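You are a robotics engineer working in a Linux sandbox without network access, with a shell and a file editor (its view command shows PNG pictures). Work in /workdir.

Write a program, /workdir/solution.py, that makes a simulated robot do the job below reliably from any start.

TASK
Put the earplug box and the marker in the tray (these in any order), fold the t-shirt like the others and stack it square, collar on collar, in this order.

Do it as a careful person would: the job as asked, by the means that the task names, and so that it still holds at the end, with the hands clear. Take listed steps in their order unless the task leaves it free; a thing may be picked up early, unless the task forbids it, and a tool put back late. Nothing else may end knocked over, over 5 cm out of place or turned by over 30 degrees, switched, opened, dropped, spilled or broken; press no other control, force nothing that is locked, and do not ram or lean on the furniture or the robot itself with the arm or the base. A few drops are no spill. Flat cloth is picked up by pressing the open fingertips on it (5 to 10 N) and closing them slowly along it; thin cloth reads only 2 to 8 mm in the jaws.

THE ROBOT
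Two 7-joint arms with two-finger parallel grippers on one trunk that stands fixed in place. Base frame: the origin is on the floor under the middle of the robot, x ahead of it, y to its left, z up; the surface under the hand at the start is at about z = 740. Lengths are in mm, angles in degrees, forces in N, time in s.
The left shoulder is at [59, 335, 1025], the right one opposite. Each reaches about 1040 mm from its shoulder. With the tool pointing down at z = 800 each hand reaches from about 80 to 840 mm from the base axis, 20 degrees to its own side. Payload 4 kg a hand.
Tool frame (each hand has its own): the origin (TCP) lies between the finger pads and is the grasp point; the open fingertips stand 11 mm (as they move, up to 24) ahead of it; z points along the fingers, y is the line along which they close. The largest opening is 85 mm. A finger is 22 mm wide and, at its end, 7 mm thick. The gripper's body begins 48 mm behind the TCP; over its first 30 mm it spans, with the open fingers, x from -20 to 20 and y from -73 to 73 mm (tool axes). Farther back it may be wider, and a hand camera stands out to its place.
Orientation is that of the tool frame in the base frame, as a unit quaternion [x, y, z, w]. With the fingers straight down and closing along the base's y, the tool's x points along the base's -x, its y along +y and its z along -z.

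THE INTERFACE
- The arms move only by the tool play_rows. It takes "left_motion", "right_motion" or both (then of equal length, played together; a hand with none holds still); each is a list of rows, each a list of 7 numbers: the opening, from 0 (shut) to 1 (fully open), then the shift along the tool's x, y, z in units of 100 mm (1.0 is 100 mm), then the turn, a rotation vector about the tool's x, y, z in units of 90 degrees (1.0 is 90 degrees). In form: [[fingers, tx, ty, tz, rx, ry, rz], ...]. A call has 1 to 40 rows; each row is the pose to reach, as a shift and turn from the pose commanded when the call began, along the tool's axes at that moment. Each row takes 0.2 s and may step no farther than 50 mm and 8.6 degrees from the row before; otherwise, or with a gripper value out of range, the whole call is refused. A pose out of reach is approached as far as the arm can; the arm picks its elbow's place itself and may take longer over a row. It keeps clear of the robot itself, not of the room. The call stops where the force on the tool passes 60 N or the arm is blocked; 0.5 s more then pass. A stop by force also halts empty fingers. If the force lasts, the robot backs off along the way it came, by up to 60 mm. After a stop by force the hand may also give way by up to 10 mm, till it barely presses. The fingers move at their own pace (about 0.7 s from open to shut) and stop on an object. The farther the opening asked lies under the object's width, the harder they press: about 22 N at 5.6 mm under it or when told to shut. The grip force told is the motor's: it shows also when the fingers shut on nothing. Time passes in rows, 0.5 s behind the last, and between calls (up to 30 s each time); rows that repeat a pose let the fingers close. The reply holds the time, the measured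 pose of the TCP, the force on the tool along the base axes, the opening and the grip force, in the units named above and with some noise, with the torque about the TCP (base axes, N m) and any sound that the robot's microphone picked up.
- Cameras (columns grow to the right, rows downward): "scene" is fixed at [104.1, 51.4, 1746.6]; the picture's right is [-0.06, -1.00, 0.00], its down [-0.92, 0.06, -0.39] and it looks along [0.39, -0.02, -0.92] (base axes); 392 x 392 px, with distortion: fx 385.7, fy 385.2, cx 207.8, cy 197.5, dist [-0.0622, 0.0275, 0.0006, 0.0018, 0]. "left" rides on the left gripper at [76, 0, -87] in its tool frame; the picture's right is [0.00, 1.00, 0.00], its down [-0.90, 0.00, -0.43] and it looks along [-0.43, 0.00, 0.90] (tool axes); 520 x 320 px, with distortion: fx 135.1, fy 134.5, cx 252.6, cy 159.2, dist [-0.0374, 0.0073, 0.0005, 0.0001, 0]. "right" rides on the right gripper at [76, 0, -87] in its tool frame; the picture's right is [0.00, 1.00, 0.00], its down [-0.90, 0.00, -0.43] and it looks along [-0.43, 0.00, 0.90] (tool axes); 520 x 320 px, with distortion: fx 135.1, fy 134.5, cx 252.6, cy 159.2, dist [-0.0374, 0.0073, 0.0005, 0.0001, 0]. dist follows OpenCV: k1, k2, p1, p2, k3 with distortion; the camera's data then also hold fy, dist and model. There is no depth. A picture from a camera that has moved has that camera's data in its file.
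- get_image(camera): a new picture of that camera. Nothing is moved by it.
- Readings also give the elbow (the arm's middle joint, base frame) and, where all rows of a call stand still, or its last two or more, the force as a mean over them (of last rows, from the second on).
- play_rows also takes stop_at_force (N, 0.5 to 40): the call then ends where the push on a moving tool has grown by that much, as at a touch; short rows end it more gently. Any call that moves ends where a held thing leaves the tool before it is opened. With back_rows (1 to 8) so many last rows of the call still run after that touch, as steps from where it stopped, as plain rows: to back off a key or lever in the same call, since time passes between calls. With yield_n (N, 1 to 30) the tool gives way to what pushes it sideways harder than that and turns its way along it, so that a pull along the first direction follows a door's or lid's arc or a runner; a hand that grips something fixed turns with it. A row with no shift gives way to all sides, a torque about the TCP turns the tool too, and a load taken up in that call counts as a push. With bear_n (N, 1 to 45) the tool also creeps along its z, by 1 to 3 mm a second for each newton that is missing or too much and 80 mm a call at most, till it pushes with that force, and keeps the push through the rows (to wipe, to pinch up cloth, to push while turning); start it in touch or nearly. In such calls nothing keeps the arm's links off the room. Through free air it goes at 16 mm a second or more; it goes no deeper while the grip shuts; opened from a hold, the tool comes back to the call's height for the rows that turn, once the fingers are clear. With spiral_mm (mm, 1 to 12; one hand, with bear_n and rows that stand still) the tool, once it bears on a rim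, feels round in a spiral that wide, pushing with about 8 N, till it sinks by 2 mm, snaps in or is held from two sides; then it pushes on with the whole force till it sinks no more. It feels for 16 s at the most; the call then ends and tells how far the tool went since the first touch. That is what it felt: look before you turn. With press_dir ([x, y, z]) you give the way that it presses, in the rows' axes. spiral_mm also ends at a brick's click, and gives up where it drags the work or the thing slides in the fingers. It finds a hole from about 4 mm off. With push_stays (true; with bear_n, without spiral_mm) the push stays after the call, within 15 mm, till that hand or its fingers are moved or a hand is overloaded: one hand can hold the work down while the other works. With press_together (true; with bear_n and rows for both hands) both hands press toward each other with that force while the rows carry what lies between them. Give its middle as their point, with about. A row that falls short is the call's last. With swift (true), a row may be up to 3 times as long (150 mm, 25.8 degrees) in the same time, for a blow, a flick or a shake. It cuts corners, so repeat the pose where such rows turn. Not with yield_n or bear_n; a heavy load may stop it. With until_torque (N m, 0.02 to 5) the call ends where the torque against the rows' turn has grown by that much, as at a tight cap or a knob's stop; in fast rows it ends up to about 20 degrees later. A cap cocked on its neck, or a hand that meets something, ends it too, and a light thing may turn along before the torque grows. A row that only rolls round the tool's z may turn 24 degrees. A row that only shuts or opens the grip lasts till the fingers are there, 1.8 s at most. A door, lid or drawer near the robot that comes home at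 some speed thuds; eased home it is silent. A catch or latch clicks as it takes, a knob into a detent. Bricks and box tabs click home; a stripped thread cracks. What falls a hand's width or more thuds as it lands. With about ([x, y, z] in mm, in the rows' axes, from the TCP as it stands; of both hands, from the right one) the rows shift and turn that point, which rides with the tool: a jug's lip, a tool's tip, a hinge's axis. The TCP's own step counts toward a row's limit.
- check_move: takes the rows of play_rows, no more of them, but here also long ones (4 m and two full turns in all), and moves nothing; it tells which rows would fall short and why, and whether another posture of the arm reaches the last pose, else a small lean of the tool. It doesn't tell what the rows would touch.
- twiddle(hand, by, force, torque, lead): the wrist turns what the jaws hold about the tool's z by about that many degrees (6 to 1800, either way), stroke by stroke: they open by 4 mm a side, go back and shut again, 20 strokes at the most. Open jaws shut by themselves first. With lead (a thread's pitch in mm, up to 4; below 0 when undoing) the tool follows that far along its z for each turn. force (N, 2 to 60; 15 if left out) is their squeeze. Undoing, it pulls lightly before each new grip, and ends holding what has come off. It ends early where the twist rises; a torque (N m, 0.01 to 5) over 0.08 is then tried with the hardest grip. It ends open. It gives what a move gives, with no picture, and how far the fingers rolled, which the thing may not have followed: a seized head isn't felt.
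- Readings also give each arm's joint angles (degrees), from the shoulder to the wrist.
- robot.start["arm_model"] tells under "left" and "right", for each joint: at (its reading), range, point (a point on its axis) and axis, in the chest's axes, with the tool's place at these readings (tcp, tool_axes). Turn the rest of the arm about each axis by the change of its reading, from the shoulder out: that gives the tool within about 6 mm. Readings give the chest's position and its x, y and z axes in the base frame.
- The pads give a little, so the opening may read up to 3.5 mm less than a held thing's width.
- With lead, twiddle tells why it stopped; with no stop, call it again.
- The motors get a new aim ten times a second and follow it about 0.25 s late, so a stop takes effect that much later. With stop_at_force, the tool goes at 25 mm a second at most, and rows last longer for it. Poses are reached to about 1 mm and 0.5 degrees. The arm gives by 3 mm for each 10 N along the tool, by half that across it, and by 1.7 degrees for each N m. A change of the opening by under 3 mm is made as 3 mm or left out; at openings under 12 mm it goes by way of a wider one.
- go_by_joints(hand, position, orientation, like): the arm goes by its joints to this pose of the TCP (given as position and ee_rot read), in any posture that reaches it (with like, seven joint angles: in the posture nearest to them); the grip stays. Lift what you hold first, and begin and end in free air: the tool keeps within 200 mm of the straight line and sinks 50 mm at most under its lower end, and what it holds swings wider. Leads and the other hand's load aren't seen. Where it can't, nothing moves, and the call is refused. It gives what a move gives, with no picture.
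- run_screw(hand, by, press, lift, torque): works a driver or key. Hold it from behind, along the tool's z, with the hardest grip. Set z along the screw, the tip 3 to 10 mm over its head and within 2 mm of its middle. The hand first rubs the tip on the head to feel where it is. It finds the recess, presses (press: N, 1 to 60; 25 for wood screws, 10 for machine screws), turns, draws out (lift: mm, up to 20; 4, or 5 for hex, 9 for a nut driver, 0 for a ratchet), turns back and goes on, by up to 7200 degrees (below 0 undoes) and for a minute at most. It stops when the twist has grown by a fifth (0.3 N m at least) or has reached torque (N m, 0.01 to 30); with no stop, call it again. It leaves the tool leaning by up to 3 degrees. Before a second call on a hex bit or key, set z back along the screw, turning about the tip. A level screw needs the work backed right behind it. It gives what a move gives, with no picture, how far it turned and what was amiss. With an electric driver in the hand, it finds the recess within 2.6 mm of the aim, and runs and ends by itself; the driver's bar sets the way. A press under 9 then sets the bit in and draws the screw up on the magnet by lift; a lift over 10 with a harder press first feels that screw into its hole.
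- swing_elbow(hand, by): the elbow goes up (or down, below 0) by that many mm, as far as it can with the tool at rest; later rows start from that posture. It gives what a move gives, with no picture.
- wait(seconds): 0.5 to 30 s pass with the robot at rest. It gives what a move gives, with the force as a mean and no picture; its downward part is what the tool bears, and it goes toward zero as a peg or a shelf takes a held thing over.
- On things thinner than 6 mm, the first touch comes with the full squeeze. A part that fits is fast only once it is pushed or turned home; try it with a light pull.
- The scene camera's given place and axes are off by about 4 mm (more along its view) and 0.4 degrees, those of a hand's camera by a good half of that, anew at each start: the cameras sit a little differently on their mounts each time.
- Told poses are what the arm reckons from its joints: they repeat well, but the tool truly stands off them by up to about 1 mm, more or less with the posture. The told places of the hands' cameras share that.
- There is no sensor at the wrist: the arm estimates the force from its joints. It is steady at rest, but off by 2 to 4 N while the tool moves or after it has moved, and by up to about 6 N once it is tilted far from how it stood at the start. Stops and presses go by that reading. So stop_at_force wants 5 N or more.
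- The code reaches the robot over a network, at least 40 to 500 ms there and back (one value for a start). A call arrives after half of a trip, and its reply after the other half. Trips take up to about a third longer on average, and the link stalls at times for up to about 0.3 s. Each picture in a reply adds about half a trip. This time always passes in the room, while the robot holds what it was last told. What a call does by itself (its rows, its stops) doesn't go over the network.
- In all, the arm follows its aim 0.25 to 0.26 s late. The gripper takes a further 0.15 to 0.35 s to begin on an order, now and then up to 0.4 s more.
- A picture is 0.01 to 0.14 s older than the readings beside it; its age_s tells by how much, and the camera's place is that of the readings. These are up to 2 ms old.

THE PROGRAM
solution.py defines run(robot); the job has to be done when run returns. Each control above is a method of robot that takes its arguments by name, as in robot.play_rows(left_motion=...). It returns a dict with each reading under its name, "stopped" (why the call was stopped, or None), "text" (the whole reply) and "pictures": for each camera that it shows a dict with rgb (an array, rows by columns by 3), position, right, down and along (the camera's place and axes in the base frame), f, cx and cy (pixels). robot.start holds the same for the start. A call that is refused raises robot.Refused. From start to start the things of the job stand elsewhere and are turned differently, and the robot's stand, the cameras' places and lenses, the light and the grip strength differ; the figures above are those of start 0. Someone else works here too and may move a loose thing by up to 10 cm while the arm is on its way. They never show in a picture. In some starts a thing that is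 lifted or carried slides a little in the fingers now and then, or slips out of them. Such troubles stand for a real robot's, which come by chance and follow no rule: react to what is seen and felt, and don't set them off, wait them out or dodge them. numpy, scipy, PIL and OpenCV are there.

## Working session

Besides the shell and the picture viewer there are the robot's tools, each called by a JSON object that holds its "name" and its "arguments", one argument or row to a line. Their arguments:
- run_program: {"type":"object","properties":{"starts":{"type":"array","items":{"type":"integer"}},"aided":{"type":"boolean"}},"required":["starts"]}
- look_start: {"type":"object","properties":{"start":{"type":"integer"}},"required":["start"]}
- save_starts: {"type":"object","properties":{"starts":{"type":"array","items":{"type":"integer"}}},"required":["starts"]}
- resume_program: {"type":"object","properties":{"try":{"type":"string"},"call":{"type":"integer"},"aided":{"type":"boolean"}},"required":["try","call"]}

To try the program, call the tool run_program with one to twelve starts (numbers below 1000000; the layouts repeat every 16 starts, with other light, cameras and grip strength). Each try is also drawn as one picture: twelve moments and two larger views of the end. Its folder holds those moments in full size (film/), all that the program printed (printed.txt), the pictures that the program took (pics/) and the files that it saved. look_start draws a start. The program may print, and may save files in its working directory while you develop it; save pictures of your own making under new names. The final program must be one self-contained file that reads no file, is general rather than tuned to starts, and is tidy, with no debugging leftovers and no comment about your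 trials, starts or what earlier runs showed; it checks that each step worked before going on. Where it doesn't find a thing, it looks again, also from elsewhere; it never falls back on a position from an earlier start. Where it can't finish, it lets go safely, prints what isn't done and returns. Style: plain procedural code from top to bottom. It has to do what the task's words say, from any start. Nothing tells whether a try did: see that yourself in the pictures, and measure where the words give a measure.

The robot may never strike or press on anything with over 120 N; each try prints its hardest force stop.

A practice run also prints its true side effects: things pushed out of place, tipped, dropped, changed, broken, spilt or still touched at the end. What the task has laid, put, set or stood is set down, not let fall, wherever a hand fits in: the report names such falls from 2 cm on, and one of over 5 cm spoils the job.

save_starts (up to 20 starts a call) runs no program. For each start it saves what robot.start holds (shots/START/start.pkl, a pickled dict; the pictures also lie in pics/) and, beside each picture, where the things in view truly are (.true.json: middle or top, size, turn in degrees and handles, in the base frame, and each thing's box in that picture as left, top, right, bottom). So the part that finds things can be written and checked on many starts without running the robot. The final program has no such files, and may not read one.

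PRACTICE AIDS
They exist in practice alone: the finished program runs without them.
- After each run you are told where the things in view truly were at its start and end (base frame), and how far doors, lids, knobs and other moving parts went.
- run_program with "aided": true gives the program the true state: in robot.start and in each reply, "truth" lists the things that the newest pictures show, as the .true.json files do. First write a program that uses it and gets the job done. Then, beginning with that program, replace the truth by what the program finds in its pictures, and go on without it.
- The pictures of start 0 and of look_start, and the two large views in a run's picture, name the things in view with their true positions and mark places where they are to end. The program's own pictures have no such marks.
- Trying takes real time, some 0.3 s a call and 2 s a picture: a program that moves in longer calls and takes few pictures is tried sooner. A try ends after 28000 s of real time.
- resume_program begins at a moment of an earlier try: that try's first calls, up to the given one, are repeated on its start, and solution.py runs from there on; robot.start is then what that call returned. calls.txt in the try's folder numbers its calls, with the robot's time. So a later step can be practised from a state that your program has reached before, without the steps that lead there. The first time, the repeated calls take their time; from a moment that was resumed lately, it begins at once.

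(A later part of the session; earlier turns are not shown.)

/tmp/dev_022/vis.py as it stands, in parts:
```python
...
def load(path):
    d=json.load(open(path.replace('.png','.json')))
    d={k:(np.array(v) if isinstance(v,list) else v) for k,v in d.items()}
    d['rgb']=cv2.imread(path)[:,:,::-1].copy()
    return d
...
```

{"name": "run_program", "arguments": {
  "starts": [344,345,346,347,348,349,350,351,352,353,354,355],
  "aided": true
}}

```text
start 344: the program ran to its end; ended at 389 s after 151 calls; force stops 0; side effects: none; picture: runs/024_start344/film.png
truly, at the start (base frame, mm): earplug box middle [340.0, 40.0, 751.0], turned -85.0 degrees; tray inside top [385.0, 252.0, 744.0], turned -96.0 degrees; marker middle [449.0, 105.0, 749.0], turned -28.0 degrees; red t-shirt middle [694.0, -223.0, 742.0], its own corners (two of the hem, then the upper outer ends) [[370.0, -526.0, 742.0], [292.0, -34.0, 742.0], [816.0, 163.0, 741.0], [931.0, -551.0, 741.0]], the middle of its top edge [1003.0, -173.0, 742.0], 100% lying open; tray middle [385.0, 252.0, 755.0], turned -96.0 degrees
truly, at the end (base frame, mm): earplug box middle [382.0, 231.0, 755.0], turned -7.0 degrees; tray inside top [385.0, 252.0, 744.0], turned -96.0 degrees; marker middle [387.0, 268.0, 753.0], turned 173.0 degrees; red t-shirt middle [615.0, -743.0, 790.0], its own corners (two of the hem, then the upper outer ends) [[735.0, -646.0, 793.0], [761.0, -752.0, 783.0], [657.0, -839.0, 797.0], [697.0, -784.0, 801.0]], the middle of its top edge [789.0, -668.0, 781.0], 30% lying open; tray middle [385.0, 252.0, 755.0], turned -96.0 degrees; folded red t-shirt middle [629.0, -722.0, 769.0], turned -72.0 degrees; folded red t-shirt middle [638.0, -722.0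, 750.0], turned -72.0 degrees
Done.

start 345: the program ran to its end; ended at 349 s after 150 calls; force stops 0; side effects: none; picture: runs/024_start345/film.png
truly, at the start (base frame, mm): earplug box middle [378.0, 101.0, 751.0], turned -36.0 degrees; tray inside top [383.0, 252.0, 744.0], turned -61.0 degrees; marker middle [540.0, 83.0, 749.0], turned 28.0 degrees; red t-shirt middle [694.0, -223.0, 742.0], its own corners (two of the hem, then the upper outer ends) [[370.0, -526.0, 742.0], [292.0, -34.0, 742.0], [816.0, 163.0, 741.0], [931.0, -551.0, 741.0]], the middle of its top edge [1003.0, -173.0, 742.0], 100% lying open; tray middle [383.0, 252.0, 755.0], turned -61.0 degrees
truly, at the end (base frame, mm): earplug box middle [390.0, 235.0, 755.0], turned 28.0 degrees; tray inside top [383.0, 252.0, 744.0], turned -61.0 degrees; marker middle [370.0, 269.0, 753.0], turned 29.0 degrees; red t-shirt middle [586.0, -710.0, 791.0], its own corners (two of the hem, then the upper outer ends) [[726.0, -667.0, 787.0], [724.0, -735.0, 781.0], [664.0, -768.0, 784.0], [661.0, -774.0, 797.0]], the middle of its top edge [768.0, -681.0, 781.0], 29% lying open; tray middle [383.0, 252.0, 755.0], turned -61.0 degrees; folded red t-shirt middle [607.0, -702.0, 769.0], turned -84.0 degrees; folded red t-shirt middle [613.0, -703.0, 750.0], turned -85.0 degrees
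Done.

start 346: the program ran to its end; ended at 339 s after 150 calls; force stops 0; side effects: none; picture: runs/024_start346/film.png
truly, at the start (base frame, mm): earplug box middle [388.0, 90.0, 751.0], turned -55.0 degrees; tray inside top [401.0, 279.0, 744.0], turned -112.0 degrees; marker middle [602.0, 123.0, 749.0], turned -6.0 degrees; red t-shirt middle [694.0, -223.0, 742.0], its own corners (two of the hem, then the upper outer ends) [[370.0, -526.0, 742.0], [292.0, -34.0, 742.0], [816.0, 163.0, 741.0], [931.0, -551.0, 741.0]], the middle of its top edge [1003.0, -173.0, 742.0], 100% lying open; tray middle [401.0, 279.0, 755.0], turned -112.0 degrees
truly, at the end (base frame, mm): earplug box middle [406.0, 300.0, 755.0], turned -22.0 degrees; tray inside top [401.0, 279.0, 744.0], turned -112.0 degrees; marker middle [393.0, 260.0, 753.0], turned 158.0 degrees; red t-shirt middle [605.0, -712.0, 793.0], its own corners (two of the hem, then the upper outer ends) [[745.0, -671.0, 788.0], [741.0, -699.0, 781.0], [692.0, -730.0, 792.0], [688.0, -762.0, 799.0]], the middle of its top edge [785.0, -712.0, 781.0], 26% lying open; tray middle [401.0, 279.0, 755.0], turned -112.0 degrees; folded red t-shirt middle [625.0, -699.0, 769.0], turned -86.0 degrees; folded red t-shirt middle [629.0, -700.0, 750.0], turned -88.0 degrees
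Done.

start 347: the program ran to its end; ended at 338 s after 151 calls; force stops 0; side effects: none; picture: runs/024_start347/film.png
truly, at the start (base frame, mm): earplug box middle [385.0, 140.0, 751.0], turned -76.0 degrees; tray inside top [433.0, 269.0, 744.0], turned -68.0 degrees; marker middle [485.0, 64.0, 749.0], turned -8.0 degrees; red t-shirt middle [694.0, -223.0, 742.0], its own corners (two of the hem, then the upper outer ends) [[370.0, -526.0, 742.0], [292.0, -35.0, 742.0], [817.0, 163.0, 741.0], [930.0, -552.0, 741.0]], the middle of its top edge [1003.0, -174.0, 742.0], 100% lying open; tray middle [433.0, 269.0, 755.0], turned -68.0 degrees
truly, at the end (base frame, mm): earplug box middle [440.0, 250.0, 755.0], turned -157.0 degrees; tray inside top [434.0, 266.0, 744.0], turned -68.0 degrees; marker middle [421.0, 292.0, 753.0], turned 23.0 degrees; red t-shirt middle [666.0, -755.0, 791.0], its own corners (two of the hem, then the upper outer ends) [[806.0, -701.0, 796.0], [808.0, -786.0, 781.0], [747.0, -801.0, 787.0], [743.0, -810.0, 800.0]], the middle of its top edge [852.0, -747.0, 781.0], 29% lying open; tray middle [434.0, 266.0, 755.0], turned -68.0 degrees; folded red t-shirt middle [685.0, -746.0, 769.0], turned -85.0 degrees; folded red t-shirt middle [688.0, -748.0, 750.0], turned -84.0 degrees
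Done.

start 348: the program ran to its end; ended at 316 s after 150 calls; force stops 0; side effects: none; picture: runs/024_start348/film.png
truly, at the start (base frame, mm): earplug box middle [346.0, 16.0, 751.0], turned -36.0 degrees; tray inside top [421.0, 264.0, 744.0], turned -73.0 degrees; marker middle [546.0, 116.0, 749.0], turned 9.0 degrees; red t-shirt middle [694.0, -223.0, 742.0], its own corners (two of the hem, then the upper outer ends) [[370.0, -526.0, 742.0], [292.0, -34.0, 742.0], [816.0, 163.0, 741.0], [931.0, -551.0, 741.0]], the middle of its top edge [1003.0, -173.0, 742.0], 100% lying open; tray middle [421.0, 264.0, 755.0], turned -73.0 degrees
truly, at the end (base frame, mm): earplug box middle [427.0, 247.0, 755.0], turned 17.0 degrees; tray inside top [421.0, 264.0, 744.0], turned -73.0 degrees; marker middle [414.0, 285.0, 753.0], turned 17.0 degrees; red t-shirt middle [626.0, -739.0, 791.0], its own corners (two of the hem, then the upper outer ends) [[764.0, -705.0, 789.0], [758.0, -769.0, 781.0], [697.0, -805.0, 791.0], [689.0, -804.0, 802.0]], the middle of its top edge [814.0, -723.0, 781.0], 29% lying open; tray middle [421.0, 264.0, 755.0], turned -73.0 degrees; folded red t-shirt middle [644.0, -721.0, 769.0], turned -89.0 degrees; folded red t-shirt middle [647.0, -723.0, 750.0], turned -90.0 degrees
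Done.

start 349: the program ran to its end; ended at 340 s after 150 calls; force stops 0; side effects: none; picture: runs/024_start349/film.png
truly, at the start (base frame, mm): earplug box middle [373.0, 141.0, 751.0], turned -89.0 degrees; tray inside top [438.0, 282.0, 744.0], turned -61.0 degrees; marker middle [540.0, 49.0, 749.0], turned 16.0 degrees; red t-shirt middle [694.0, -223.0, 742.0], its own corners (two of the hem, then the upper outer ends) [[370.0, -526.0, 742.0], [292.0, -35.0, 742.0], [817.0, 163.0, 741.0], [930.0, -552.0, 741.0]], the middle of its top edge [1003.0, -174.0, 742.0], 100% lying open; tray middle [438.0, 282.0, 755.0], turned -61.0 degrees
truly, at the end (base frame, mm): earplug box middle [445.0, 269.0, 755.0], turned 30.0 degrees; tray inside top [438.0, 282.0, 744.0], turned -61.0 degrees; marker middle [428.0, 300.0, 753.0], turned 29.0 degrees; red t-shirt middle [635.0, -728.0, 791.0], its own corners (two of the hem, then the upper outer ends) [[773.0, -690.0, 788.0], [764.0, -741.0, 782.0], [700.0, -767.0, 792.0], [715.0, -795.0, 795.0]], the middle of its top edge [827.0, -729.0, 781.0], 29% lying open; tray middle [438.0, 282.0, 755.0], turned -61.0 degrees; folded red t-shirt middle [657.0, -718.0, 769.0], turned -87.0 degrees; folded red t-shirt middle [662.0, -722.0, 750.0], turned -87.0 degrees
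Done.

start 350: the program ran to its end; ended at 321 s after 151 calls; force stops 0; side effects: none; picture: runs/024_start350/film.png
truly, at the start (base frame, mm): earplug box middle [389.0, 124.0, 751.0], turned -33.0 degrees; tray inside top [451.0, 271.0, 744.0], turned -92.0 degrees; marker middle [528.0, 104.0, 749.0], turned 11.0 degrees; red t-shirt middle [694.0, -223.0, 742.0], its own corners (two of the hem, then the upper outer ends) [[370.0, -526.0, 742.0], [292.0, -34.0, 742.0], [816.0, 163.0, 741.0], [931.0, -551.0, 741.0]], the middle of its top edge [1003.0, -173.0, 742.0], 100% lying open; tray middle [451.0, 271.0, 755.0], turned -92.0 degrees
truly, at the end (base frame, mm): earplug box middle [447.0, 255.0, 755.0], turned -1.0 degrees; tray inside top [451.0, 271.0, 744.0], turned -92.0 degrees; marker middle [450.0, 293.0, 753.0], turned -2.0 degrees; red t-shirt middle [609.0, -738.0, 791.0], its own corners (two of the hem, then the upper outer ends) [[730.0, -647.0, 789.0], [743.0, -738.0, 781.0], [666.0, -727.0, 788.0], [677.0, -810.0, 793.0]], the middle of its top edge [796.0, -746.0, 781.0], 27% lying open; tray middle [451.0, 271.0, 755.0], turned -92.0 degrees; folded red t-shirt middle [632.0, -724.0, 769.0], turned -88.0 degrees; folded red t-shirt middle [637.0, -727.0, 750.0], turned -89.0 degrees
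Done.

start 351: the program ran to its end; ended at 347 s after 150 calls; force stops 0; side effects: none; picture: runs/024_start351/film.png
truly, at the start (base frame, mm): earplug box middle [362.0, 144.0, 751.0], turned -46.0 degrees; tray inside top [405.0, 270.0, 744.0], turned -106.0 degrees; marker middle [475.0, 45.0, 749.0], turned -6.0 degrees; red t-shirt middle [694.0, -223.0, 742.0], its own corners (two of the hem, then the upper outer ends) [[370.0, -526.0, 742.0], [292.0, -34.0, 742.0], [816.0, 163.0, 741.0], [931.0, -551.0, 741.0]], the middle of its top edge [1003.0, -173.0, 742.0], 100% lying open; tray middle [405.0, 270.0, 755.0], turned -106.0 degrees
truly, at the end (base frame, mm): earplug box middle [399.0, 253.0, 755.0], turned -15.0 degrees; tray inside top [405.0, 270.0, 744.0], turned -106.0 degrees; marker middle [411.0, 288.0, 753.0], turned -17.0 degrees; red t-shirt middle [632.0, -748.0, 792.0], its own corners (two of the hem, then the upper outer ends) [[737.0, -642.0, 791.0], [760.0, -735.0, 782.0], [704.0, -786.0, 791.0], [714.0, -796.0, 801.0]], the middle of its top edge [815.0, -707.0, 781.0], 29% lying open; tray middle [405.0, 270.0, 755.0], turned -106.0 degrees; folded red t-shirt middle [647.0, -741.0, 769.0], turned -79.0 degrees; folded red t-shirt middle [649.0, -739.0, 750.0], turned -80.0 degrees
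Done.

start 352: the program ran to its end; ended at 322 s after 150 calls; force stops 0; side effects: none; picture: runs/024_start352/film.png
truly, at the start (base frame, mm): earplug box middle [374.0, 43.0, 751.0], turned -43.0 degrees; tray inside top [455.0, 257.0, 744.0], turned -96.0 degrees; marker middle [580.0, 36.0, 749.0], turned 4.0 degrees; red t-shirt middle [744.0, -223.0, 742.0], its own corners (two of the hem, then the upper outer ends) [[420.0, -526.0, 742.0], [342.0, -34.0, 742.0], [866.0, 163.0, 741.0], [981.0, -551.0, 741.0]], the middle of its top edge [1053.0, -173.0, 742.0], 100% lying open; tray middle [455.0, 257.0, 755.0], turned -96.0 degrees
truly, at the end (base frame, mm): earplug box middle [453.0, 239.0, 755.0], turned -7.0 degrees; tray inside top [455.0, 257.0, 744.0], turned -96.0 degrees; marker middle [456.0, 275.0, 753.0], turned -6.0 degrees; red t-shirt middle [685.0, -740.0, 791.0], its own corners (two of the hem, then the upper outer ends) [[824.0, -708.0, 787.0], [823.0, -748.0, 781.0], [688.0, -819.0, 793.0], [761.0, -796.0, 807.0]], the middle of its top edge [869.0, -725.0, 781.0], 28% lying open; tray middle [455.0, 257.0, 755.0], turned -96.0 degrees; folded red t-shirt middle [702.0, -729.0, 769.0], turned -87.0 degrees; folded red t-shirt middle [707.0, -730.0, 750.0], turned -88.0 degrees
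Done.

start 353: the program ran to its end; ended at 332 s after 151 calls; force stops 0; side effects: none; picture: runs/024_start353/film.png
truly, at the start (base frame, mm): earplug box middle [321.0, 70.0, 751.0], turned -39.0 degrees; tray inside top [381.0, 245.0, 744.0], turned -95.0 degrees; marker middle [447.0, 79.0, 749.0], turned 16.0 degrees; red t-shirt middle [694.0, -223.0, 742.0], its own corners (two of the hem, then the upper outer ends) [[370.0, -526.0, 742.0], [292.0, -35.0, 742.0], [817.0, 163.0, 741.0], [930.0, -552.0, 741.0]], the middle of its top edge [1003.0, -174.0, 742.0], 100% lying open; tray middle [381.0, 245.0, 755.0], turned -95.0 degrees
truly, at the end (base frame, mm): earplug box middle [378.0, 227.0, 755.0], turned -5.0 degrees; tray inside top [381.0, 245.0, 744.0], turned -95.0 degrees; marker middle [380.0, 268.0, 753.0], turned -5.0 degrees; red t-shirt middle [651.0, -746.0, 791.0], its own corners (two of the hem, then the upper outer ends) [[791.0, -716.0, 787.0], [780.0, -773.0, 781.0], [719.0, -833.0, 791.0], [722.0, -804.0, 801.0]], the middle of its top edge [838.0, -739.0, 781.0], 30% lying open; tray middle [381.0, 245.0, 755.0], turned -95.0 degrees; folded red t-shirt middle [670.0, -726.0, 769.0], turned -90.0 degrees; folded red t-shirt middle [671.0, -728.0, 750.0], turned -90.0 degrees
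Done.

start 354: the program ran to its end; ended at 198 s after 100 calls; force stops 0; side effects: none; picture: runs/024_start354/film.png
truly, at the start (base frame, mm): earplug box middle [350.0, 156.0, 751.0], turned -76.0 degrees; tray inside top [486.0, 351.0, 744.0], turned -103.0 degrees; marker middle [520.0, 221.0, 749.0], turned 3.0 degrees; red t-shirt middle [694.0, -173.0, 742.0], its own corners (two of the hem, then the upper outer ends) [[370.0, -476.0, 742.0], [292.0, 15.0, 742.0], [817.0, 213.0, 741.0], [930.0, -502.0, 741.0]], the middle of its top edge [1003.0, -124.0, 742.0], 100% lying open; tray middle [486.0, 351.0, 755.0], turned -103.0 degrees
truly, at the end (base frame, mm): earplug box middle [351.0, 151.0, 751.0], turned -77.0 degrees; tray inside top [486.0, 351.0, 744.0], turned -103.0 degrees; marker middle [485.0, 371.0, 753.0], turned -12.0 degrees; red t-shirt middle [694.0, -173.0, 742.0], its own corners (two of the hem, then the upper outer ends) [[370.0, -476.0, 742.0], [292.0, 15.0, 742.0], [817.0, 213.0, 741.0], [930.0, -502.0, 741.0]], the middle of its top edge [1003.0, -124.0, 742.0], 100% lying open; tray middle [486.0, 351.0, 755.0], turned -103.0 degrees; folded red t-shirt middle [632.0, -684.0, 769.0], turned -78.0 degrees; folded red t-shirt middle [638.0, -678.0, 750.0], turned -80.0 degrees
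Trying again: a move ended early (out of reach).
Trying again: a move ended early (out of reach).
Trying again: a move ended early (out of reach).
Trying again: a move ended early (out of reach).
Trying again: a move ended early (out of reach).
Trying again: a move ended early (out of reach).
Not done: the earplug box is not in the tray; the t-shirt is not folded; the t-shirt is not square on the pile.

start 355: the program ran to its end; ended at 316 s after 150 calls; force stops 0; side effects: none; picture: runs/024_start355/film.png
truly, at the start (base frame, mm): earplug box middle [377.0, 119.0, 751.0], turned -53.0 degrees; tray inside top [415.0, 249.0, 744.0], turned -74.0 degrees; marker middle [510.0, 137.0, 749.0], turned -3.0 degrees; red t-shirt middle [694.0, -223.0, 742.0], its own corners (two of the hem, then the upper outer ends) [[370.0, -526.0, 742.0], [292.0, -34.0, 742.0], [816.0, 163.0, 741.0], [931.0, -551.0, 741.0]], the middle of its top edge [1003.0, -173.0, 742.0], 100% lying open; tray middle [415.0, 249.0, 755.0], turned -74.0 degrees
truly, at the end (base frame, mm): earplug box middle [424.0, 225.0, 755.0], turned 16.0 degrees; tray inside top [415.0, 249.0, 744.0], turned -74.0 degrees; marker middle [406.0, 265.0, 753.0], turned 17.0 degrees; red t-shirt middle [646.0, -748.0, 792.0], its own corners (two of the hem, then the upper outer ends) [[756.0, -637.0, 789.0], [755.0, -735.0, 784.0], [704.0, -816.0, 791.0], [728.0, -791.0, 800.0]], the middle of its top edge [840.0, -744.0, 781.0], 28% lying open; tray middle [415.0, 249.0, 755.0], turned -74.0 degrees; folded red t-shirt middle [674.0, -728.0, 769.0], turned -83.0 degrees; folded red t-shirt middle [679.0, -732.0, 750.0], turned -84.0 degrees
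Done.
```

```bash
cd /workdir; sed -n 1,75p runs/024_start354/log.txt | cut -c1-420
```

```text
start 354 {}
#1  t=3 real 3 n=10  | r [520, -481, 1030, 130, 0, 0] F[-2, 2, -1] w85.3 e[226, -382, 1408]
#2 fill_tray/find_things/travel t=5 real 2 n=7  | l [480, 150, 1030, -180, 0, 0] F[0, 1, 0] w85.3 e[166, 130, 1380]
#3 swing {'hand': 'left', 'by': 38.17199915030574}
#4 p004_find_things_left top 746.0 neck [1003.0, -124.0]
   locate tray [486.3, 350.2, -14.5] -
   locate marker [524.4, 220.7, 3.9] -
   locate earplug box [349.4, 155.3, -76.5] -
#5 fill_tray/put_in_tray/pick_up/travel t=10 real 3 n=6  | l [525, 221, 880, -176, 0, 0] F[-1, 0, 0] w36.5 e[256, 94, 1313]
#6 fill_tray/put_in_tray/pick_up/hover t=12 real 2 n=2  | l [524, 221, 815, -176, 0, 0] F[0, 0, 1] w36.5 e[278, 82, 1286]
#7 p007_hover_left top 746.0 neck [1003.0, -124.0]
   locate marker [524.3, 221.0, 3.8] -
#8 fill_tray/put_in_tray/pick_up t=14 real 1 n=1  | l [524, 221, 785, -176, 0, 0] F[0, -1, 1] w36.5 e[290, 75, 1268]
#9 fill_tray/put_in_tray/pick_up t=16 real 3 n=1  | l [524, 220, 744, -176, 0, 0] F[0, 0, 1] w36.5 e[307, 73, 1249]
#10 fill_tray/put_in_tray/pick_up t=18 real 3 n=1  | l [525, 221, 744, -176, 0, 0] F[0, -1, 1] w17.6 e[308, 72, 1247]
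#11 fill_tray/put_in_tray/pick_up t=19 real 2 n=3  | l [524, 220, 786, -176, 0, 0] F[-1, 0, 0] w17.6 e[290, 78, 1271]
#12 fill_tray/put_in_tray/set_in_tray/hover t=21 real 3 n=4  | l [533, 339, 786, -194, 0, 0] F[0, -1, 0] w17.6 e[340, 157, 1288]
#13 p013_hover_left top 746.0 neck [1003.0, -124.0]
   locate tray [484.0, 351.4, -12.4] -
#14 fill_tray/put_in_tray/set_in_tray t=23 real 3 n=3  | l [488, 371, 787, -193, 0, 0] F[0, -1, 0] w17.6 e[331, 172, 1306]
#15 fill_tray/put_in_tray/set_in_tray t=26 real 4 n=1  | l [489, 371, 749, -193, 0, 0] F[-1, -1, 1] w17.6 e[350, 175, 1288]
#16 fill_tray/put_in_tray/set_in_tray t=27 real 2 n=1  | l [488, 371, 749, -192, 0, 0] F[-1, -1, 1] w26.5 e[350, 175, 1287]
#17 fill_tray/put_in_tray/set_in_tray t=29 real 2 n=4  | l [489, 371, 851, -192, 0, 0] F[-1, 1, -1] w26.5 e[296, 172, 1335]
#18 fill_tray/find_things/travel t=32 real 2 n=8  | l [479, 151, 1030, -180, 0, 0] F[1, 0, 0] w85.3 e[172, 98, 1358]
#19 swing {'hand': 'left', 'by': 59.608081546949506}
#20 p020_find_things_left top 746.0 neck [1003.0, -124.0]
   locate tray [486.6, 350.1, -14.5] -
   locate marker [490.8, 375.2, -11.6] -
   locate earplug box [349.4, 155.3, -76.6] -
#21 fill_tray/put_in_tray/pick_up/travel t=37 real 4 n=7  | l [349, 156, 880, -167, 0, 0] F[1, 0, 1] w73.2 e[80, 19, 1307]
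#22 fill_tray/put_in_tray/pick_up/hover t=39 real 2 n=2  | l [349, 155, 815, -166, 0, 0] F[-1, -1, 0] w73.2 e[113, -1, 1279]
#23 p023_hover_left top 746.0 neck [1003.0, -124.0]
   locate earplug box [352.6, 156.3, -76.3] -
#24 fill_tray/put_in_tray/pick_up t=40 real 1 n=1  | l [353, 156, 785, -167, 0, 0] F[0, 0, 1] w73.2 e[131, -11, 1262]
#25 fill_tray/put_in_tray/pick_up t=43 real 3 n=1  | l [352, 157, 744, -166, 0, 0] F[0, 0, 2] w73.2 e[147, -26, 1233]
#26 fill_tray/put_in_tray/pick_up t=45 real 3 n=1  | l [353, 155, 744, -166, 0, 0] F[0, 0, 1] w54.0 e[149, -26, 1232]
#27 fill_tray/put_in_tray/pick_up t=47 real 3 n=3  | l [353, 157, 786, -167, 0, 0] F[0, 0, 1] w54.0 e[130, -9, 1264]
#28 fill_tray/put_in_tray/set_in_tray/hover t=50 real 6 n=9  | l [486, 377, 786, -110, 0, 0] F[-1, 0, 0] w54.0 e[408, 95, 1002]
     !! left hand out of reach, approached as far as the arm can: row 9 (row 9: joint 7 at its end (1 is at the shoulder); short by 23.0 mm and 5.0 degrees) [36.0, 92.3, 113.6, 110.2, -83.8, 112.8, -175.2] [-15.4, 24.2, 4.3, 74.1, -1.6, 81.8, 149.8]
#29 fill_tray/put_in_tray t=53 real 6 n=9  | l [353, 156, 788, -166, 0, 0] F[1, 0, 0] w54.0 e[146, -78, 1086]
#30 fill_tray/let_go t=54 real 2 n=1  | l [353, 156, 788, -166, 0, 0] F[0, 0, 0] w54.0 e[147, -77, 1086]
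#31 fill_tray/let_go t=57 real 5 n=1  | l [353, 156, 746, -166, 0, 0] F[0, 0, 1] w54.0 e[148, -80, 1055]
#32 fill_tray/let_go t=58 real 3 n=1  | l [353, 156, 746, -166, 0, 0] F[0, 0, 2] w65.9 e[149, -80, 1055]
#33 fill_tray/let_go t=60 real 2 n=6  | l [352, 155, 900, -166, 0, 0] F[0, 0, 0] w65.9 e[128, -56, 1177] | r [520, -480, 1030, 130, 0, 0] F[-3, 0, -1] w85.3 e[226, -381, 1408]
#34 fill_tray/find_things/travel t=63 real 2 n=7  | l [481, 149, 1030, -180, 0, 0] F[-1, 0, 0] w85.3 e[203, 27, 1279]
#35 swing {'hand': 'left', 'by': 138.62186663547755}
#36 p036_find_things_left top 746.0 neck [1003.0, -124.0]
   locate tray [486.6, 350.7, -14.1] -
   locate marker [490.9, 375.2, -11.7] -
   locate earplug box [350.3, 153.9, -76.8] -
#37 fill_tray/put_in_tray/pick_up/travel t=69 real 4 n=7  | l [350, 154, 880, -167, 0, 0] F[0, 0, 1] w73.2 e[84, 14, 1302]
#38 fill_tray/put_in_tray/pick_up/hover t=70 real 2 n=2  | l [350, 155, 815, -167, 0, 0] F[0, 0, 2] w73.2 e[111, -7, 1272]
#39 p039_hover_left top 746.0 neck [1003.0, -124.0]
   locate earplug box [353.2, 154.9, -76.6] -
#40 fill_tray/put_in_tray/pick_up t=72 real 1 n=1  | l [354, 154, 785, -167, 0, 0] F[0, 0, 1] w73.2 e[128, -15, 1256]
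#41 fill_tray/put_in_tray/pick_up t=75 real 3 n=1  | l [353, 155, 744, -166, 0, 0] F[-1, 0, 1] w73.2 e[148, -30, 1225]
#42 fill_tray/put_in_tray/pick_up t=77 real 3 n=1  | l [353, 154, 743, -167, 0, 0] F[-1, 0, 0] w54.0 e[147, -30, 1226]
#43 fill_tray/put_in_tray/pick_up t=78 real 2 n=3  | l [353, 155, 787, -167, 0, 0] F[-1, 0, -1] w54.0 e[127, -14, 1257]
#44 fill_tray/put_in_tray/set_in_tray/hover t=82 real 6 n=9  | l [485, 377, 786, -110, 0, 0] F[-1, -1, 0] w54.0 e[411, 101, 987]
     !! left hand out of reach, approached as far as the arm can: row 9 (row 9: joint 6, 7 at its end (1 is at the shoulder); short by 25.0 mm and 6.0 degrees) [35.0, 94.3, 116.0, 110.2, -85.0, 116.0, -175.2] [-15.4, 24.2, 4.3, 74.1, -1.6, 81.8, 149.8]
#45 fill_tray/put_in_tray t=84 real 5 n=9  | l [353, 154, 787, -167, 0, 0] F[1, 1, 0] w54.0 e[144, -78, 1086]
#46 fill_tray/let_go t=86 real 2 n=1  | l [354, 154, 787, -166, 0, 0] F[1, 1, 0] w54.0 e[145, -78, 1086]
#47 fill_tray/let_go t=88 real 5 n=1  | l [354, 154, 746, -166, 0, 0] F[-1, 0, 1] w54.0 e[147, -81, 1052]
#48 fill_tray/let_go t=90 real 3 n=1  | l [354, 154, 745, -166, 0, 0] F[0, 0, 1] w65.9 e[148, -81, 1053]
#49 fill_tray/let_go t=92 real 3 n=6  | l [354, 154, 900, -166, 0, 0] F[0, -1, -1] w65.9 e[132, -59, 1170] | r [520, -480, 1030, 130, 0, 0] F[-2, -1, -1] w85.3 e[226, -381, 1408]
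#50 fill_tray/find_things/travel t=94 real 3 n=7  | l [480, 150, 1030, -180, 0, 0] F[-1, 0, 0] w85.3 e[207, 23, 1273]
#51 swing {'hand': 'left', 'by': 144.48088128241102}
#52 p052_find_things_left top 746.0 neck [1003.0, -124.0]
   locate tray [486.6, 350.7, -14.2] -
   locate marker [490.7, 375.2, -11.6] -
   locate earplug box [350.9, 152.5, -76.8] -
#53 fill_tray/put_in_tray/pick_up/travel t=100 real 4 n=15  | l [434, 151, 976, -143, 0, 0] F[0, 0, 0] w75.3 e[219, -33, 1167]
     !! left hand out of reach, approached as far as the arm can: row 6 (row 6: joint 6, 7 at its end (1 is at the shoulder); short by 5.0 mm and 3.0 degrees) [68.6, 69.5, 123.2, 96.9, -62.7, 117.4, -175.3] [-15.4, 24.2, 4.3, 74.1, -1.6, 81.7, 149.8]
#54 fill_tray/let_go t=102 real 3 n=6  | l [433, 151, 839, -143, 0, 0] F[-1, -1, 2] w58.1 e[202, -56, 1114]
#55 fill_tray/let_go t=107 real 6 n=3  | l [434, 151, 746, -143, 0, 0] F[0, 1, 1] w58.1 e[205, -65, 1049]
```

```bash
cd /workdir; python3 - <<'F'
import glob,pickle,numpy as np
for d in sorted(glob.glob('shots/*/start.pkl'),key=lambda d:int(d.split('/')[1])):
    s=pickle.load(open(d,'rb')); i=int(d.split('/')[1])
    if i>=330 or i<16 or s['left_joint angles'][6]<100 or s['right_joint angles'][6]<100: print(i,i%16,s['left_joint angles'],s['left_position'],s['right_joint angles'])
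print(s['arm_model']['left'])
F
sed -n 75,140p runs/024_start354/log.txt | grep '!!' | cut -c1-300
```

```text
0 0 [-5.8, 27.2, -35.6, 81.6, 15.9, 76.2, 149.4] [507.5, 194.4, 1018.4] [-16.6, 31.7, -49.8, 88.8, 25.0, 71.3, 142.8]
1 1 [-25.6, 20.7, -65.6, 87.9, 18.9, 83.5, 139.3] [418.2, 191.4, 1077.8] [-13.5, 31.4, -49.5, 83.3, 24.1, 76.4, 142.6]
2 2 [-37.7, 26.2, -67.0, 87.4, 24.1, 82.4, 149.6] [463.4, 284.4, 1056.9] [-1.9, 33.0, -40.5, 76.7, 21.1, 77.8, 141.7]
3 3 [-7.8, 21.7, -28.1, 87.3, 10.4, 73.6, 158.2] [489.1, 239.2, 1020.0] [-22.9, 31.7, -53.4, 80.8, 25.4, 80.0, 149.3]
4 4 [-17.4, 32.2, -51.6, 88.6, 25.9, 71.9, 142.0] [499.2, 213.5, 979.1] [-29.6, 31.6, -70.5, 79.8, 29.7, 88.7, 141.5]
5 5 [-9.6, 22.2, -30.3, 89.1, 11.5, 71.8, 157.5] [486.7, 242.1, 1009.6] [-25.4, 31.4, -60.4, 88.0, 27.8, 76.8, 142.1]
6 6 [1.2, 11.6, -24.5, 89.1, 4.8, 80.4, 154.0] [417.5, 192.4, 1076.2] [2.3, 34.1, -35.2, 78.3, 19.7, 73.6, 141.7]
7 7 [-11.2, 26.3, -39.5, 85.1, 17.1, 74.5, 150.1] [498.9, 215.7, 1012.5] [-14.4, 32.0, -49.7, 85.7, 24.9, 73.8, 142.1]
8 8 [-10.7, 31.0, -47.7, 79.7, 22.7, 79.1, 143.2] [510.0, 184.9, 1021.7] [-29.6, 40.1, -60.2, 81.0, 34.8, 78.7, 148.6]
9 9 [-2.7, 19.7, -21.5, 82.2, 7.2, 79.5, 161.1] [489.4, 235.5, 1055.1] [-6.3, 33.3, -42.4, 83.6, 22.9, 72.0, 141.5]
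10 10 [-4.6, 21.2, -25.2, 84.0, 9.1, 76.9, 158.8] [491.9, 231.4, 1038.4] [-10.0, 32.1, -47.2, 81.5, 23.6, 76.4, 141.8]
11 11 [-8.4, 21.8, -28.8, 87.8, 10.7, 73.2, 158.2] [487.7, 240.2, 1016.9] [-1.0, 18.6, -38.2, 81.7, 11.5, 83.6, 143.0]
12 12 [-2.4, 28.6, -34.9, 77.7, 16.2, 78.8, 147.6] [514.5, 174.1, 1026.9] [-37.4, 35.3, -79.6, 86.5, 34.7, 86.8, 138.1]
13 13 [-31.9, 40.4, -67.5, 85.2, 37.6, 79.4, 142.4] [525.5, 286.3, 985.8] [-8.6, 30.4, -46.2, 75.7, 21.6, 82.7, 143.7]
14 14 [-7.2, 32.1, -41.4, 84.6, 21.7, 71.6, 143.2] [512.9, 180.0, 976.9] [-13.6, 30.0, -49.8, 79.9, 22.8, 80.5, 143.9]
15 15 [-28.0, 29.0, -59.6, 89.2, 25.5, 76.6, 145.6] [480.6, 253.1, 1015.5] [-25.2, 30.8, -58.9, 89.0, 26.9, 75.5, 143.1]
330 10 [-6.5, 19.3, -24.4, 85.4, 8.0, 77.2, 161.5] [483.0, 248.2, 1043.7] [-9.5, 31.5, -46.5, 80.1, 22.8, 78.0, 142.6]
331 11 [-26.2, 39.4, -51.3, 78.2, 30.7, 76.5, 154.4] [567.9, 315.7, 974.1] [-13.3, 31.7, -50.7, 81.7, 24.7, 78.1, 141.9]
332 12 [-14.5, 29.0, -49.6, 79.8, 22.0, 81.1, 145.2] [503.2, 205.0, 1039.4] [-18.3, 31.4, -55.5, 83.1, 25.9, 79.1, 141.9]
333 13 [-13.2, 19.1, -33.3, 81.1, 10.4, 82.9, 160.2] [480.0, 254.8, 1076.2] [-15.6, 32.1, -50.0, 87.8, 25.4, 71.9, 142.1]
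334 14 [-6.6, 22.3, -28.8, 84.8, 10.8, 75.7, 157.0] [493.1, 228.6, 1029.1] [-8.8, 17.9, -44.5, 86.6, 12.6, 80.6, 143.7]
335 15 [-8.8, 30.9, -43.2, 83.2, 21.4, 74.2, 143.9] [510.7, 185.9, 995.7] [-25.1, 30.6, -64.8, 78.4, 27.4, 87.6, 142.6]
336 0 [9.5, 18.6, -26.1, 79.8, 8.1, 83.6, 144.7] [441.4, 128.3, 1080.2] [-7.1, 18.5, -44.5, 83.4, 12.9, 83.4, 142.7]
337 1 [-12.7, 24.0, -36.7, 87.9, 14.7, 73.0, 154.0] [489.5, 235.4, 1011.0] [-35.4, 38.6, -79.2, 89.6, 38.1, 83.6, 134.1]
338 2 [-26.8, 33.6, -63.2, 77.5, 29.7, 86.3, 146.0] [516.9, 260.6, 1051.8] [11.0, 36.2, -30.2, 69.6, 17.6, 78.6, 140.4]
339 3 [-13.3, 26.9, -40.3, 89.5, 18.1, 70.2, 149.9] [493.6, 225.1, 987.8] [-16.9, 31.6, -49.6, 89.8, 25.1, 70.3, 143.0]
340 4 [-13.2, 25.0, -41.4, 82.0, 16.5, 79.2, 151.3] [496.2, 222.8, 1041.3] [-36.1, 31.3, -75.4, 82.1, 30.2, 89.3, 142.5]
341 5 [-0.2, 30.0, -34.0, 77.5, 16.6, 77.5, 146.2] [519.1, 161.0, 1014.8] [-32.1, 21.3, -72.5, 89.1, 20.4, 84.6, 138.8]
342 6 [-12.2, 25.6, -37.7, 88.9, 16.2, 71.1, 151.9] [492.6, 228.4, 996.3] [-9.2, 32.3, -44.8, 83.8, 23.1, 73.4, 142.3]
343 7 [-1.8, 31.2, -37.8, 77.5, 19.0, 77.6, 144.1] [520.2, 157.9, 1011.6] [-13.5, 31.4, -49.4, 83.4, 24.0, 76.1, 142.6]
344 8 [-14.4, 24.0, -40.5, 84.4, 15.8, 77.3, 152.8] [490.7, 233.0, 1033.9] [-33.9, 34.2, -75.9, 84.2, 33.1, 87.0, 138.8]
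345 9 [-4.9, 18.5, -21.5, 84.9, 6.9, 77.9, 162.9] [482.5, 250.5, 1049.7] [-26.5, 44.6, -65.0, 77.9, 39.9, 81.8, 143.1]
346 10 [-7.6, 28.5, -38.5, 83.4, 17.9, 74.4, 147.6] [506.6, 195.3, 1003.7] [-15.3, 31.3, -50.2, 85.1, 24.4, 75.0, 142.8]
347 11 [-23.5, 40.7, -70.6, 86.5, 38.6, 80.1, 130.7] [502.4, 207.3, 988.8] [-6.5, 31.1, -45.1, 75.0, 21.7, 82.5, 143.0]
348 12 [-7.4, 29.1, -41.9, 78.0, 19.3, 80.1, 145.7] [511.7, 184.0, 1032.7] [-23.6, 31.6, -63.7, 79.8, 28.1, 85.4, 141.3]
349 13 [-4.1, 12.6, -32.1, 87.7, 6.8, 81.6, 151.6] [418.9, 189.3, 1082.0] [-11.7, 28.8, -47.0, 78.0, 20.9, 81.9, 145.5]
350 14 [-30.2, 26.5, -60.7, 85.6, 23.2, 81.4, 148.6] [476.1, 262.2, 1050.2] [1.2, 20.4, -37.1, 84.3, 12.4, 79.4, 141.2]
351 15 [-8.7, 23.2, -31.6, 86.7, 12.4, 73.6, 155.6] [492.1, 230.2, 1016.1] [-26.1, 30.3, -60.4, 87.3, 26.7, 78.0, 143.5]
352 0 [-2.2, 23.7, -45.2, 85.1, 17.0, 78.2, 136.1] [442.2, 125.3, 1039.8] [-11.2, 17.8, -47.2, 85.9, 13.1, 82.0, 143.5]
353 1 [-21.7, 33.7, -63.7, 81.1, 30.1, 83.3, 138.6] [500.8, 211.6, 1035.8] [-13.6, 31.9, -49.4, 84.5, 24.5, 74.9, 142.1]
354 2 [29.8, 25.1, 52.8, 79.7, -19.8, 84.8, -158.0] [515.2, 357.8, 1063.5] [22.0, 22.5, -16.1, 75.2, 6.1, 83.2, 142.4]
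355 3 [-8.6, 32.7, -44.7, 83.6, 23.4, 73.2, 141.7] [513.3, 179.2, 984.0] [-25.3, 32.7, -64.0, 85.0, 29.6, 80.6, 140.1]
{'at': [-8.64, 32.65, -44.7, 83.63, 23.37, 73.19, 141.71], 'range': [[-175.0, 175.0], [-126.0, 126.0], [-175.0, 175.0], [2.0, 145.0], [-175.0, 175.0], [-117.0, 117.0], [-175.0, 175.0]], 'point': [[60.0, 330.0, -128.4], [59.2, 335.3, 0.0], [170.5, 358.7, 177.1], [279.6, 370.7, 356.7], [433.4, 242.1, 299.1], [513.0, 179.1, 268.7], [513.1, 178.9, 101.2]], 'axis': [[0.0, 0.0, -1.0], [-0.1502, 0.9887, 0.0], [0.5335, 0.081, 0.8419], [0.4788, 0.7917, -0.3795], [0.7522, -0.5928, -0.2877], [0.6191, 0.7853, 0.0004], [0.0015, -0.0006, -1.0]], 'slides': [False, False, False, False, False, False, False], 'tcp': [513.3, 178.8, -40.8], 'tool_axes': [[-1.0, -0.0007, -0.0015], [-0.0007, 1.0, -0.0006], [0.0015, -0.0006, -1.0]]}
     !! left hand out of reach, approached as far as the arm can: row 6 (row 6: joint 6, 7 at its end (1 is at the shoulder); short by 4.0 mm and 3.0 degrees) [68.5, 69.3, 122.9, 97.2, -62.7, 117.3, -175.3] [-15.4, 24.2, 4.3, 74.1, -1.6, 81.7, 149.8]
     !! left hand out of reach, approached as far as the arm can: row 9 (row 9: joint 6, 7 at its end (1 is at the shoulder); short by 23.0 mm and 5.0 degrees) [34.4, 95.3, 117.2, 110.1, -85.9, 117.4, -175.2] [-15.4, 24.2, 4.3, 74.1, -1.6, 81.8, 149.8]
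     !! left hand out of reach, approached as far as the arm can: row 9 (row 9: joint 6, 7 at its end (1 is at the shoulder); short by 24.0 mm and 5.0 degrees) [35.3, 94.0, 115.8, 110.0, -85.1, 115.5, -175.2] [-15.4, 24.3, 4.3, 74.1, -1.6, 81.8, 149.8]
```

```bash
cd /workdir; cat dev/kin.py; grep -n "go_by_joints" -r dev/*.py | head
```

```text
import numpy as np, pickle
from scipy.spatial.transform import Rotation as Rot
D=pickle.load(open('/workdir/shots/0/start.pkl','rb'))
M=D['arm_model']; CH=np.array([0,0,1024.8])
def fk(h,q):
    m=M[h]; R=np.eye(3); t=np.zeros(3); pts=[]; axs=[]
    for i in range(7):
        p=np.array(m['point'][i]); a=np.array(m['axis'][i]); a=a/np.linalg.norm(a)
        pts.append(R@p+t+CH); axs.append(R@a)
        Ri=Rot.from_rotvec(a*np.radians(q[i]-m['at'][i])).as_matrix()
        t=t+R@(p-Ri@p); R=R@Ri
    return R@np.array(m['tcp'])+t+CH, R@np.array(m['tool_axes']).T, np.array(pts), np.array(axs)
def tool(yaw=0.0, tilt=0.0, toward=0.0):
    down = Rot.from_euler("z", yaw, degrees=True) * Rot.from_quat([0, 1, 0, 0])
    a = np.radians(toward)
    return Rot.from_rotvec(np.radians(tilt) * np.array([np.sin(a), -np.cos(a), 0])) * down
if __name__=='__main__':
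    print(fk('left',[30.9, 44.6, -45.9, 83.1, 33.3, 66.9, 88.9])[0], fk('right',[-48.5, 66.4, -106.5, 47.7, 82.2, 117.2, 175.3])[0])
    print(tool(0,30,0).as_matrix())

SH={'left':np.array([59.,335,1025]),'right':np.array([59.,-335,1025])}
def ik_all(h,p,R,n=72):
    """all swivel solutions by numeric continuation from the start posture"""
    out=[]
    from scipy.optimize import least_squares
    q=np.array(M[h]['at'],float)
    w=np.array(p)-309.5*R.as_matrix()[:,2]; s=SH[h]; d=np.linalg.norm(w-s)
    if d>734: return d,[]
    e=(w-s)/d; a=(420.8**2-314.4**2+d*d)/(2*d); r=np.sqrt(420.8**2-a*a)
    up=np.array([0,0,1.])-e*e[2]; up/=np.linalg.norm(up); side=np.cross(up,e)*(1 if h=='left' else -1)
    for sw in (0,20,40,60,80):
        el=s+a*e+r*(np.cos(np.radians(sw))*up+np.sin(np.radians(sw))*side)
        def f(q):
            P,Rm,pts,_=fk(h,q)
            return np.r_[P-p,300*Rot.from_matrix(Rm@R.as_matrix().T).as_rotvec(),0.5*(pts[3]-el)]
        q=least_squares(f,q,max_nfev=40).x
        out.append((sw,np.round((q+180)%360-180).astype(int).tolist()))
    return d,out
```

{"name": "save_starts", "arguments": {
  "starts": [500,501,502,503,504,505,506,507,508,509,510,511,512,513,514,515,516,517,518,519]
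}}

```text
shots/500: start.pkl, pics/000_scene.true.json, pics/000_right.true.json, pics/000_left.true.json
shots/501: start.pkl, pics/000_scene.true.json, pics/000_right.true.json, pics/000_left.true.json
shots/502: start.pkl, pics/000_scene.true.json, pics/000_right.true.json, pics/000_left.true.json
shots/503: start.pkl, pics/000_scene.true.json, pics/000_right.true.json, pics/000_left.true.json
shots/504: start.pkl, pics/000_scene.true.json, pics/000_right.true.json, pics/000_left.true.json
shots/505: start.pkl, pics/000_scene.true.json, pics/000_right.true.json, pics/000_left.true.json
shots/506: start.pkl, pics/000_scene.true.json, pics/000_right.true.json, pics/000_left.true.json
shots/507: start.pkl, pics/000_scene.true.json, pics/000_right.true.json, pics/000_left.true.json
shots/508: start.pkl, pics/000_scene.true.json, pics/000_right.true.json, pics/000_left.true.json
shots/509: start.pkl, pics/000_scene.true.json, pics/000_right.true.json, pics/000_left.true.json
shots/510: start.pkl, pics/000_scene.true.json, pics/000_right.true.json, pics/000_left.true.json
shots/511: start.pkl, pics/000_scene.true.json, pics/000_right.true.json, pics/000_left.true.json
shots/512: start.pkl, pics/000_scene.true.json, pics/000_right.true.json, pics/000_left.true.json
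shots/513: start.pkl, pics/000_scene.true.json, pics/000_right.true.json, pics/000_left.true.json
shots/514: start.pkl, pics/000_scene.true.json, pics/000_right.true.json, pics/000_left.true.json
shots/515: start.pkl, pics/000_scene.true.json, pics/000_right.true.json, pics/000_left.true.json
shots/516: start.pkl, pics/000_scene.true.json, pics/000_right.true.json, pics/000_left.true.json
shots/517: start.pkl, pics/000_scene.true.json, pics/000_right.true.json, pics/000_left.true.json
shots/518: start.pkl, pics/000_scene.true.json, pics/000_right.true.json, pics/000_left.true.json
shots/519: start.pkl, pics/000_scene.true.json, pics/000_right.true.json, pics/000_left.true.json
```

{"name": "save_starts", "arguments": {
  "starts": [520,521,522,523,524,525,526,527,528,529,530,531,532,533,534,535,536,537,538,539]
}}

```text
shots/520: start.pkl, pics/000_scene.true.json, pics/000_right.true.json, pics/000_left.true.json
shots/521: start.pkl, pics/000_scene.true.json, pics/000_right.true.json, pics/000_left.true.json
shots/522: start.pkl, pics/000_scene.true.json, pics/000_right.true.json, pics/000_left.true.json
shots/523: start.pkl, pics/000_scene.true.json, pics/000_right.true.json, pics/000_left.true.json
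shots/524: start.pkl, pics/000_scene.true.json, pics/000_right.true.json, pics/000_left.true.json
shots/525: start.pkl, pics/000_scene.true.json, pics/000_right.true.json, pics/000_left.true.json
shots/526: start.pkl, pics/000_scene.true.json, pics/000_right.true.json, pics/000_left.true.json
shots/527: start.pkl, pics/000_scene.true.json, pics/000_right.true.json, pics/000_left.true.json
shots/528: start.pkl, pics/000_scene.true.json, pics/000_right.true.json, pics/000_left.true.json
shots/529: start.pkl, pics/000_scene.true.json, pics/000_right.true.json, pics/000_left.true.json
shots/530: start.pkl, pics/000_scene.true.json, pics/000_right.true.json, pics/000_left.true.json
shots/531: start.pkl, pics/000_scene.true.json, pics/000_right.true.json, pics/000_left.true.json
shots/532: start.pkl, pics/000_scene.true.json, pics/000_right.true.json, pics/000_left.true.json
shots/533: start.pkl, pics/000_scene.true.json, pics/000_right.true.json, pics/000_left.true.json
shots/534: start.pkl, pics/000_scene.true.json, pics/000_right.true.json, pics/000_left.true.json
shots/535: start.pkl, pics/000_scene.true.json, pics/000_right.true.json, pics/000_left.true.json
shots/536: start.pkl, pics/000_scene.true.json, pics/000_right.true.json, pics/000_left.true.json
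shots/537: start.pkl, pics/000_scene.true.json, pics/000_right.true.json, pics/000_left.true.json
shots/538: start.pkl, pics/000_scene.true.json, pics/000_right.true.json, pics/000_left.true.json
shots/539: start.pkl, pics/000_scene.true.json, pics/000_right.true.json, pics/000_left.true.json
```

{"name": "save_starts", "arguments": {
  "starts": [546,562,578,594,610,626,642,658,674,690,540,541,542,543,544,545,547,548,549,550]
}}

```text
shots/546: start.pkl, pics/000_scene.true.json, pics/000_right.true.json, pics/000_left.true.json
shots/562: start.pkl, pics/000_scene.true.json, pics/000_right.true.json, pics/000_left.true.json
shots/578: start.pkl, pics/000_scene.true.json, pics/000_right.true.json, pics/000_left.true.json
shots/594: start.pkl, pics/000_scene.true.json, pics/000_right.true.json, pics/000_left.true.json
shots/610: start.pkl, pics/000_scene.true.json, pics/000_right.true.json, pics/000_left.true.json
shots/626: start.pkl, pics/000_scene.true.json, pics/000_right.true.json, pics/000_left.true.json
shots/642: start.pkl, pics/000_scene.true.json, pics/000_right.true.json, pics/000_left.true.json
shots/658: start.pkl, pics/000_scene.true.json, pics/000_right.true.json, pics/000_left.true.json
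shots/674: start.pkl, pics/000_scene.true.json, pics/000_right.true.json, pics/000_left.true.json
shots/690: start.pkl, pics/000_scene.true.json, pics/000_right.true.json, pics/000_left.true.json
shots/540: start.pkl, pics/000_scene.true.json, pics/000_right.true.json, pics/000_left.true.json
shots/541: start.pkl, pics/000_scene.true.json, pics/000_right.true.json, pics/000_left.true.json
shots/542: start.pkl, pics/000_scene.true.json, pics/000_right.true.json, pics/000_left.true.json
shots/543: start.pkl, pics/000_scene.true.json, pics/000_right.true.json, pics/000_left.true.json
shots/544: start.pkl, pics/000_scene.true.json, pics/000_right.true.json, pics/000_left.true.json
shots/545: start.pkl, pics/000_scene.true.json, pics/000_right.true.json, pics/000_left.true.json
shots/547: start.pkl, pics/000_scene.true.json, pics/000_right.true.json, pics/000_left.true.json
shots/548: start.pkl, pics/000_scene.true.json, pics/000_right.true.json, pics/000_left.true.json
shots/549: start.pkl, pics/000_scene.true.json, pics/000_right.true.json, pics/000_left.true.json
shots/550: start.pkl, pics/000_scene.true.json, pics/000_right.true.json, pics/000_left.true.json
```

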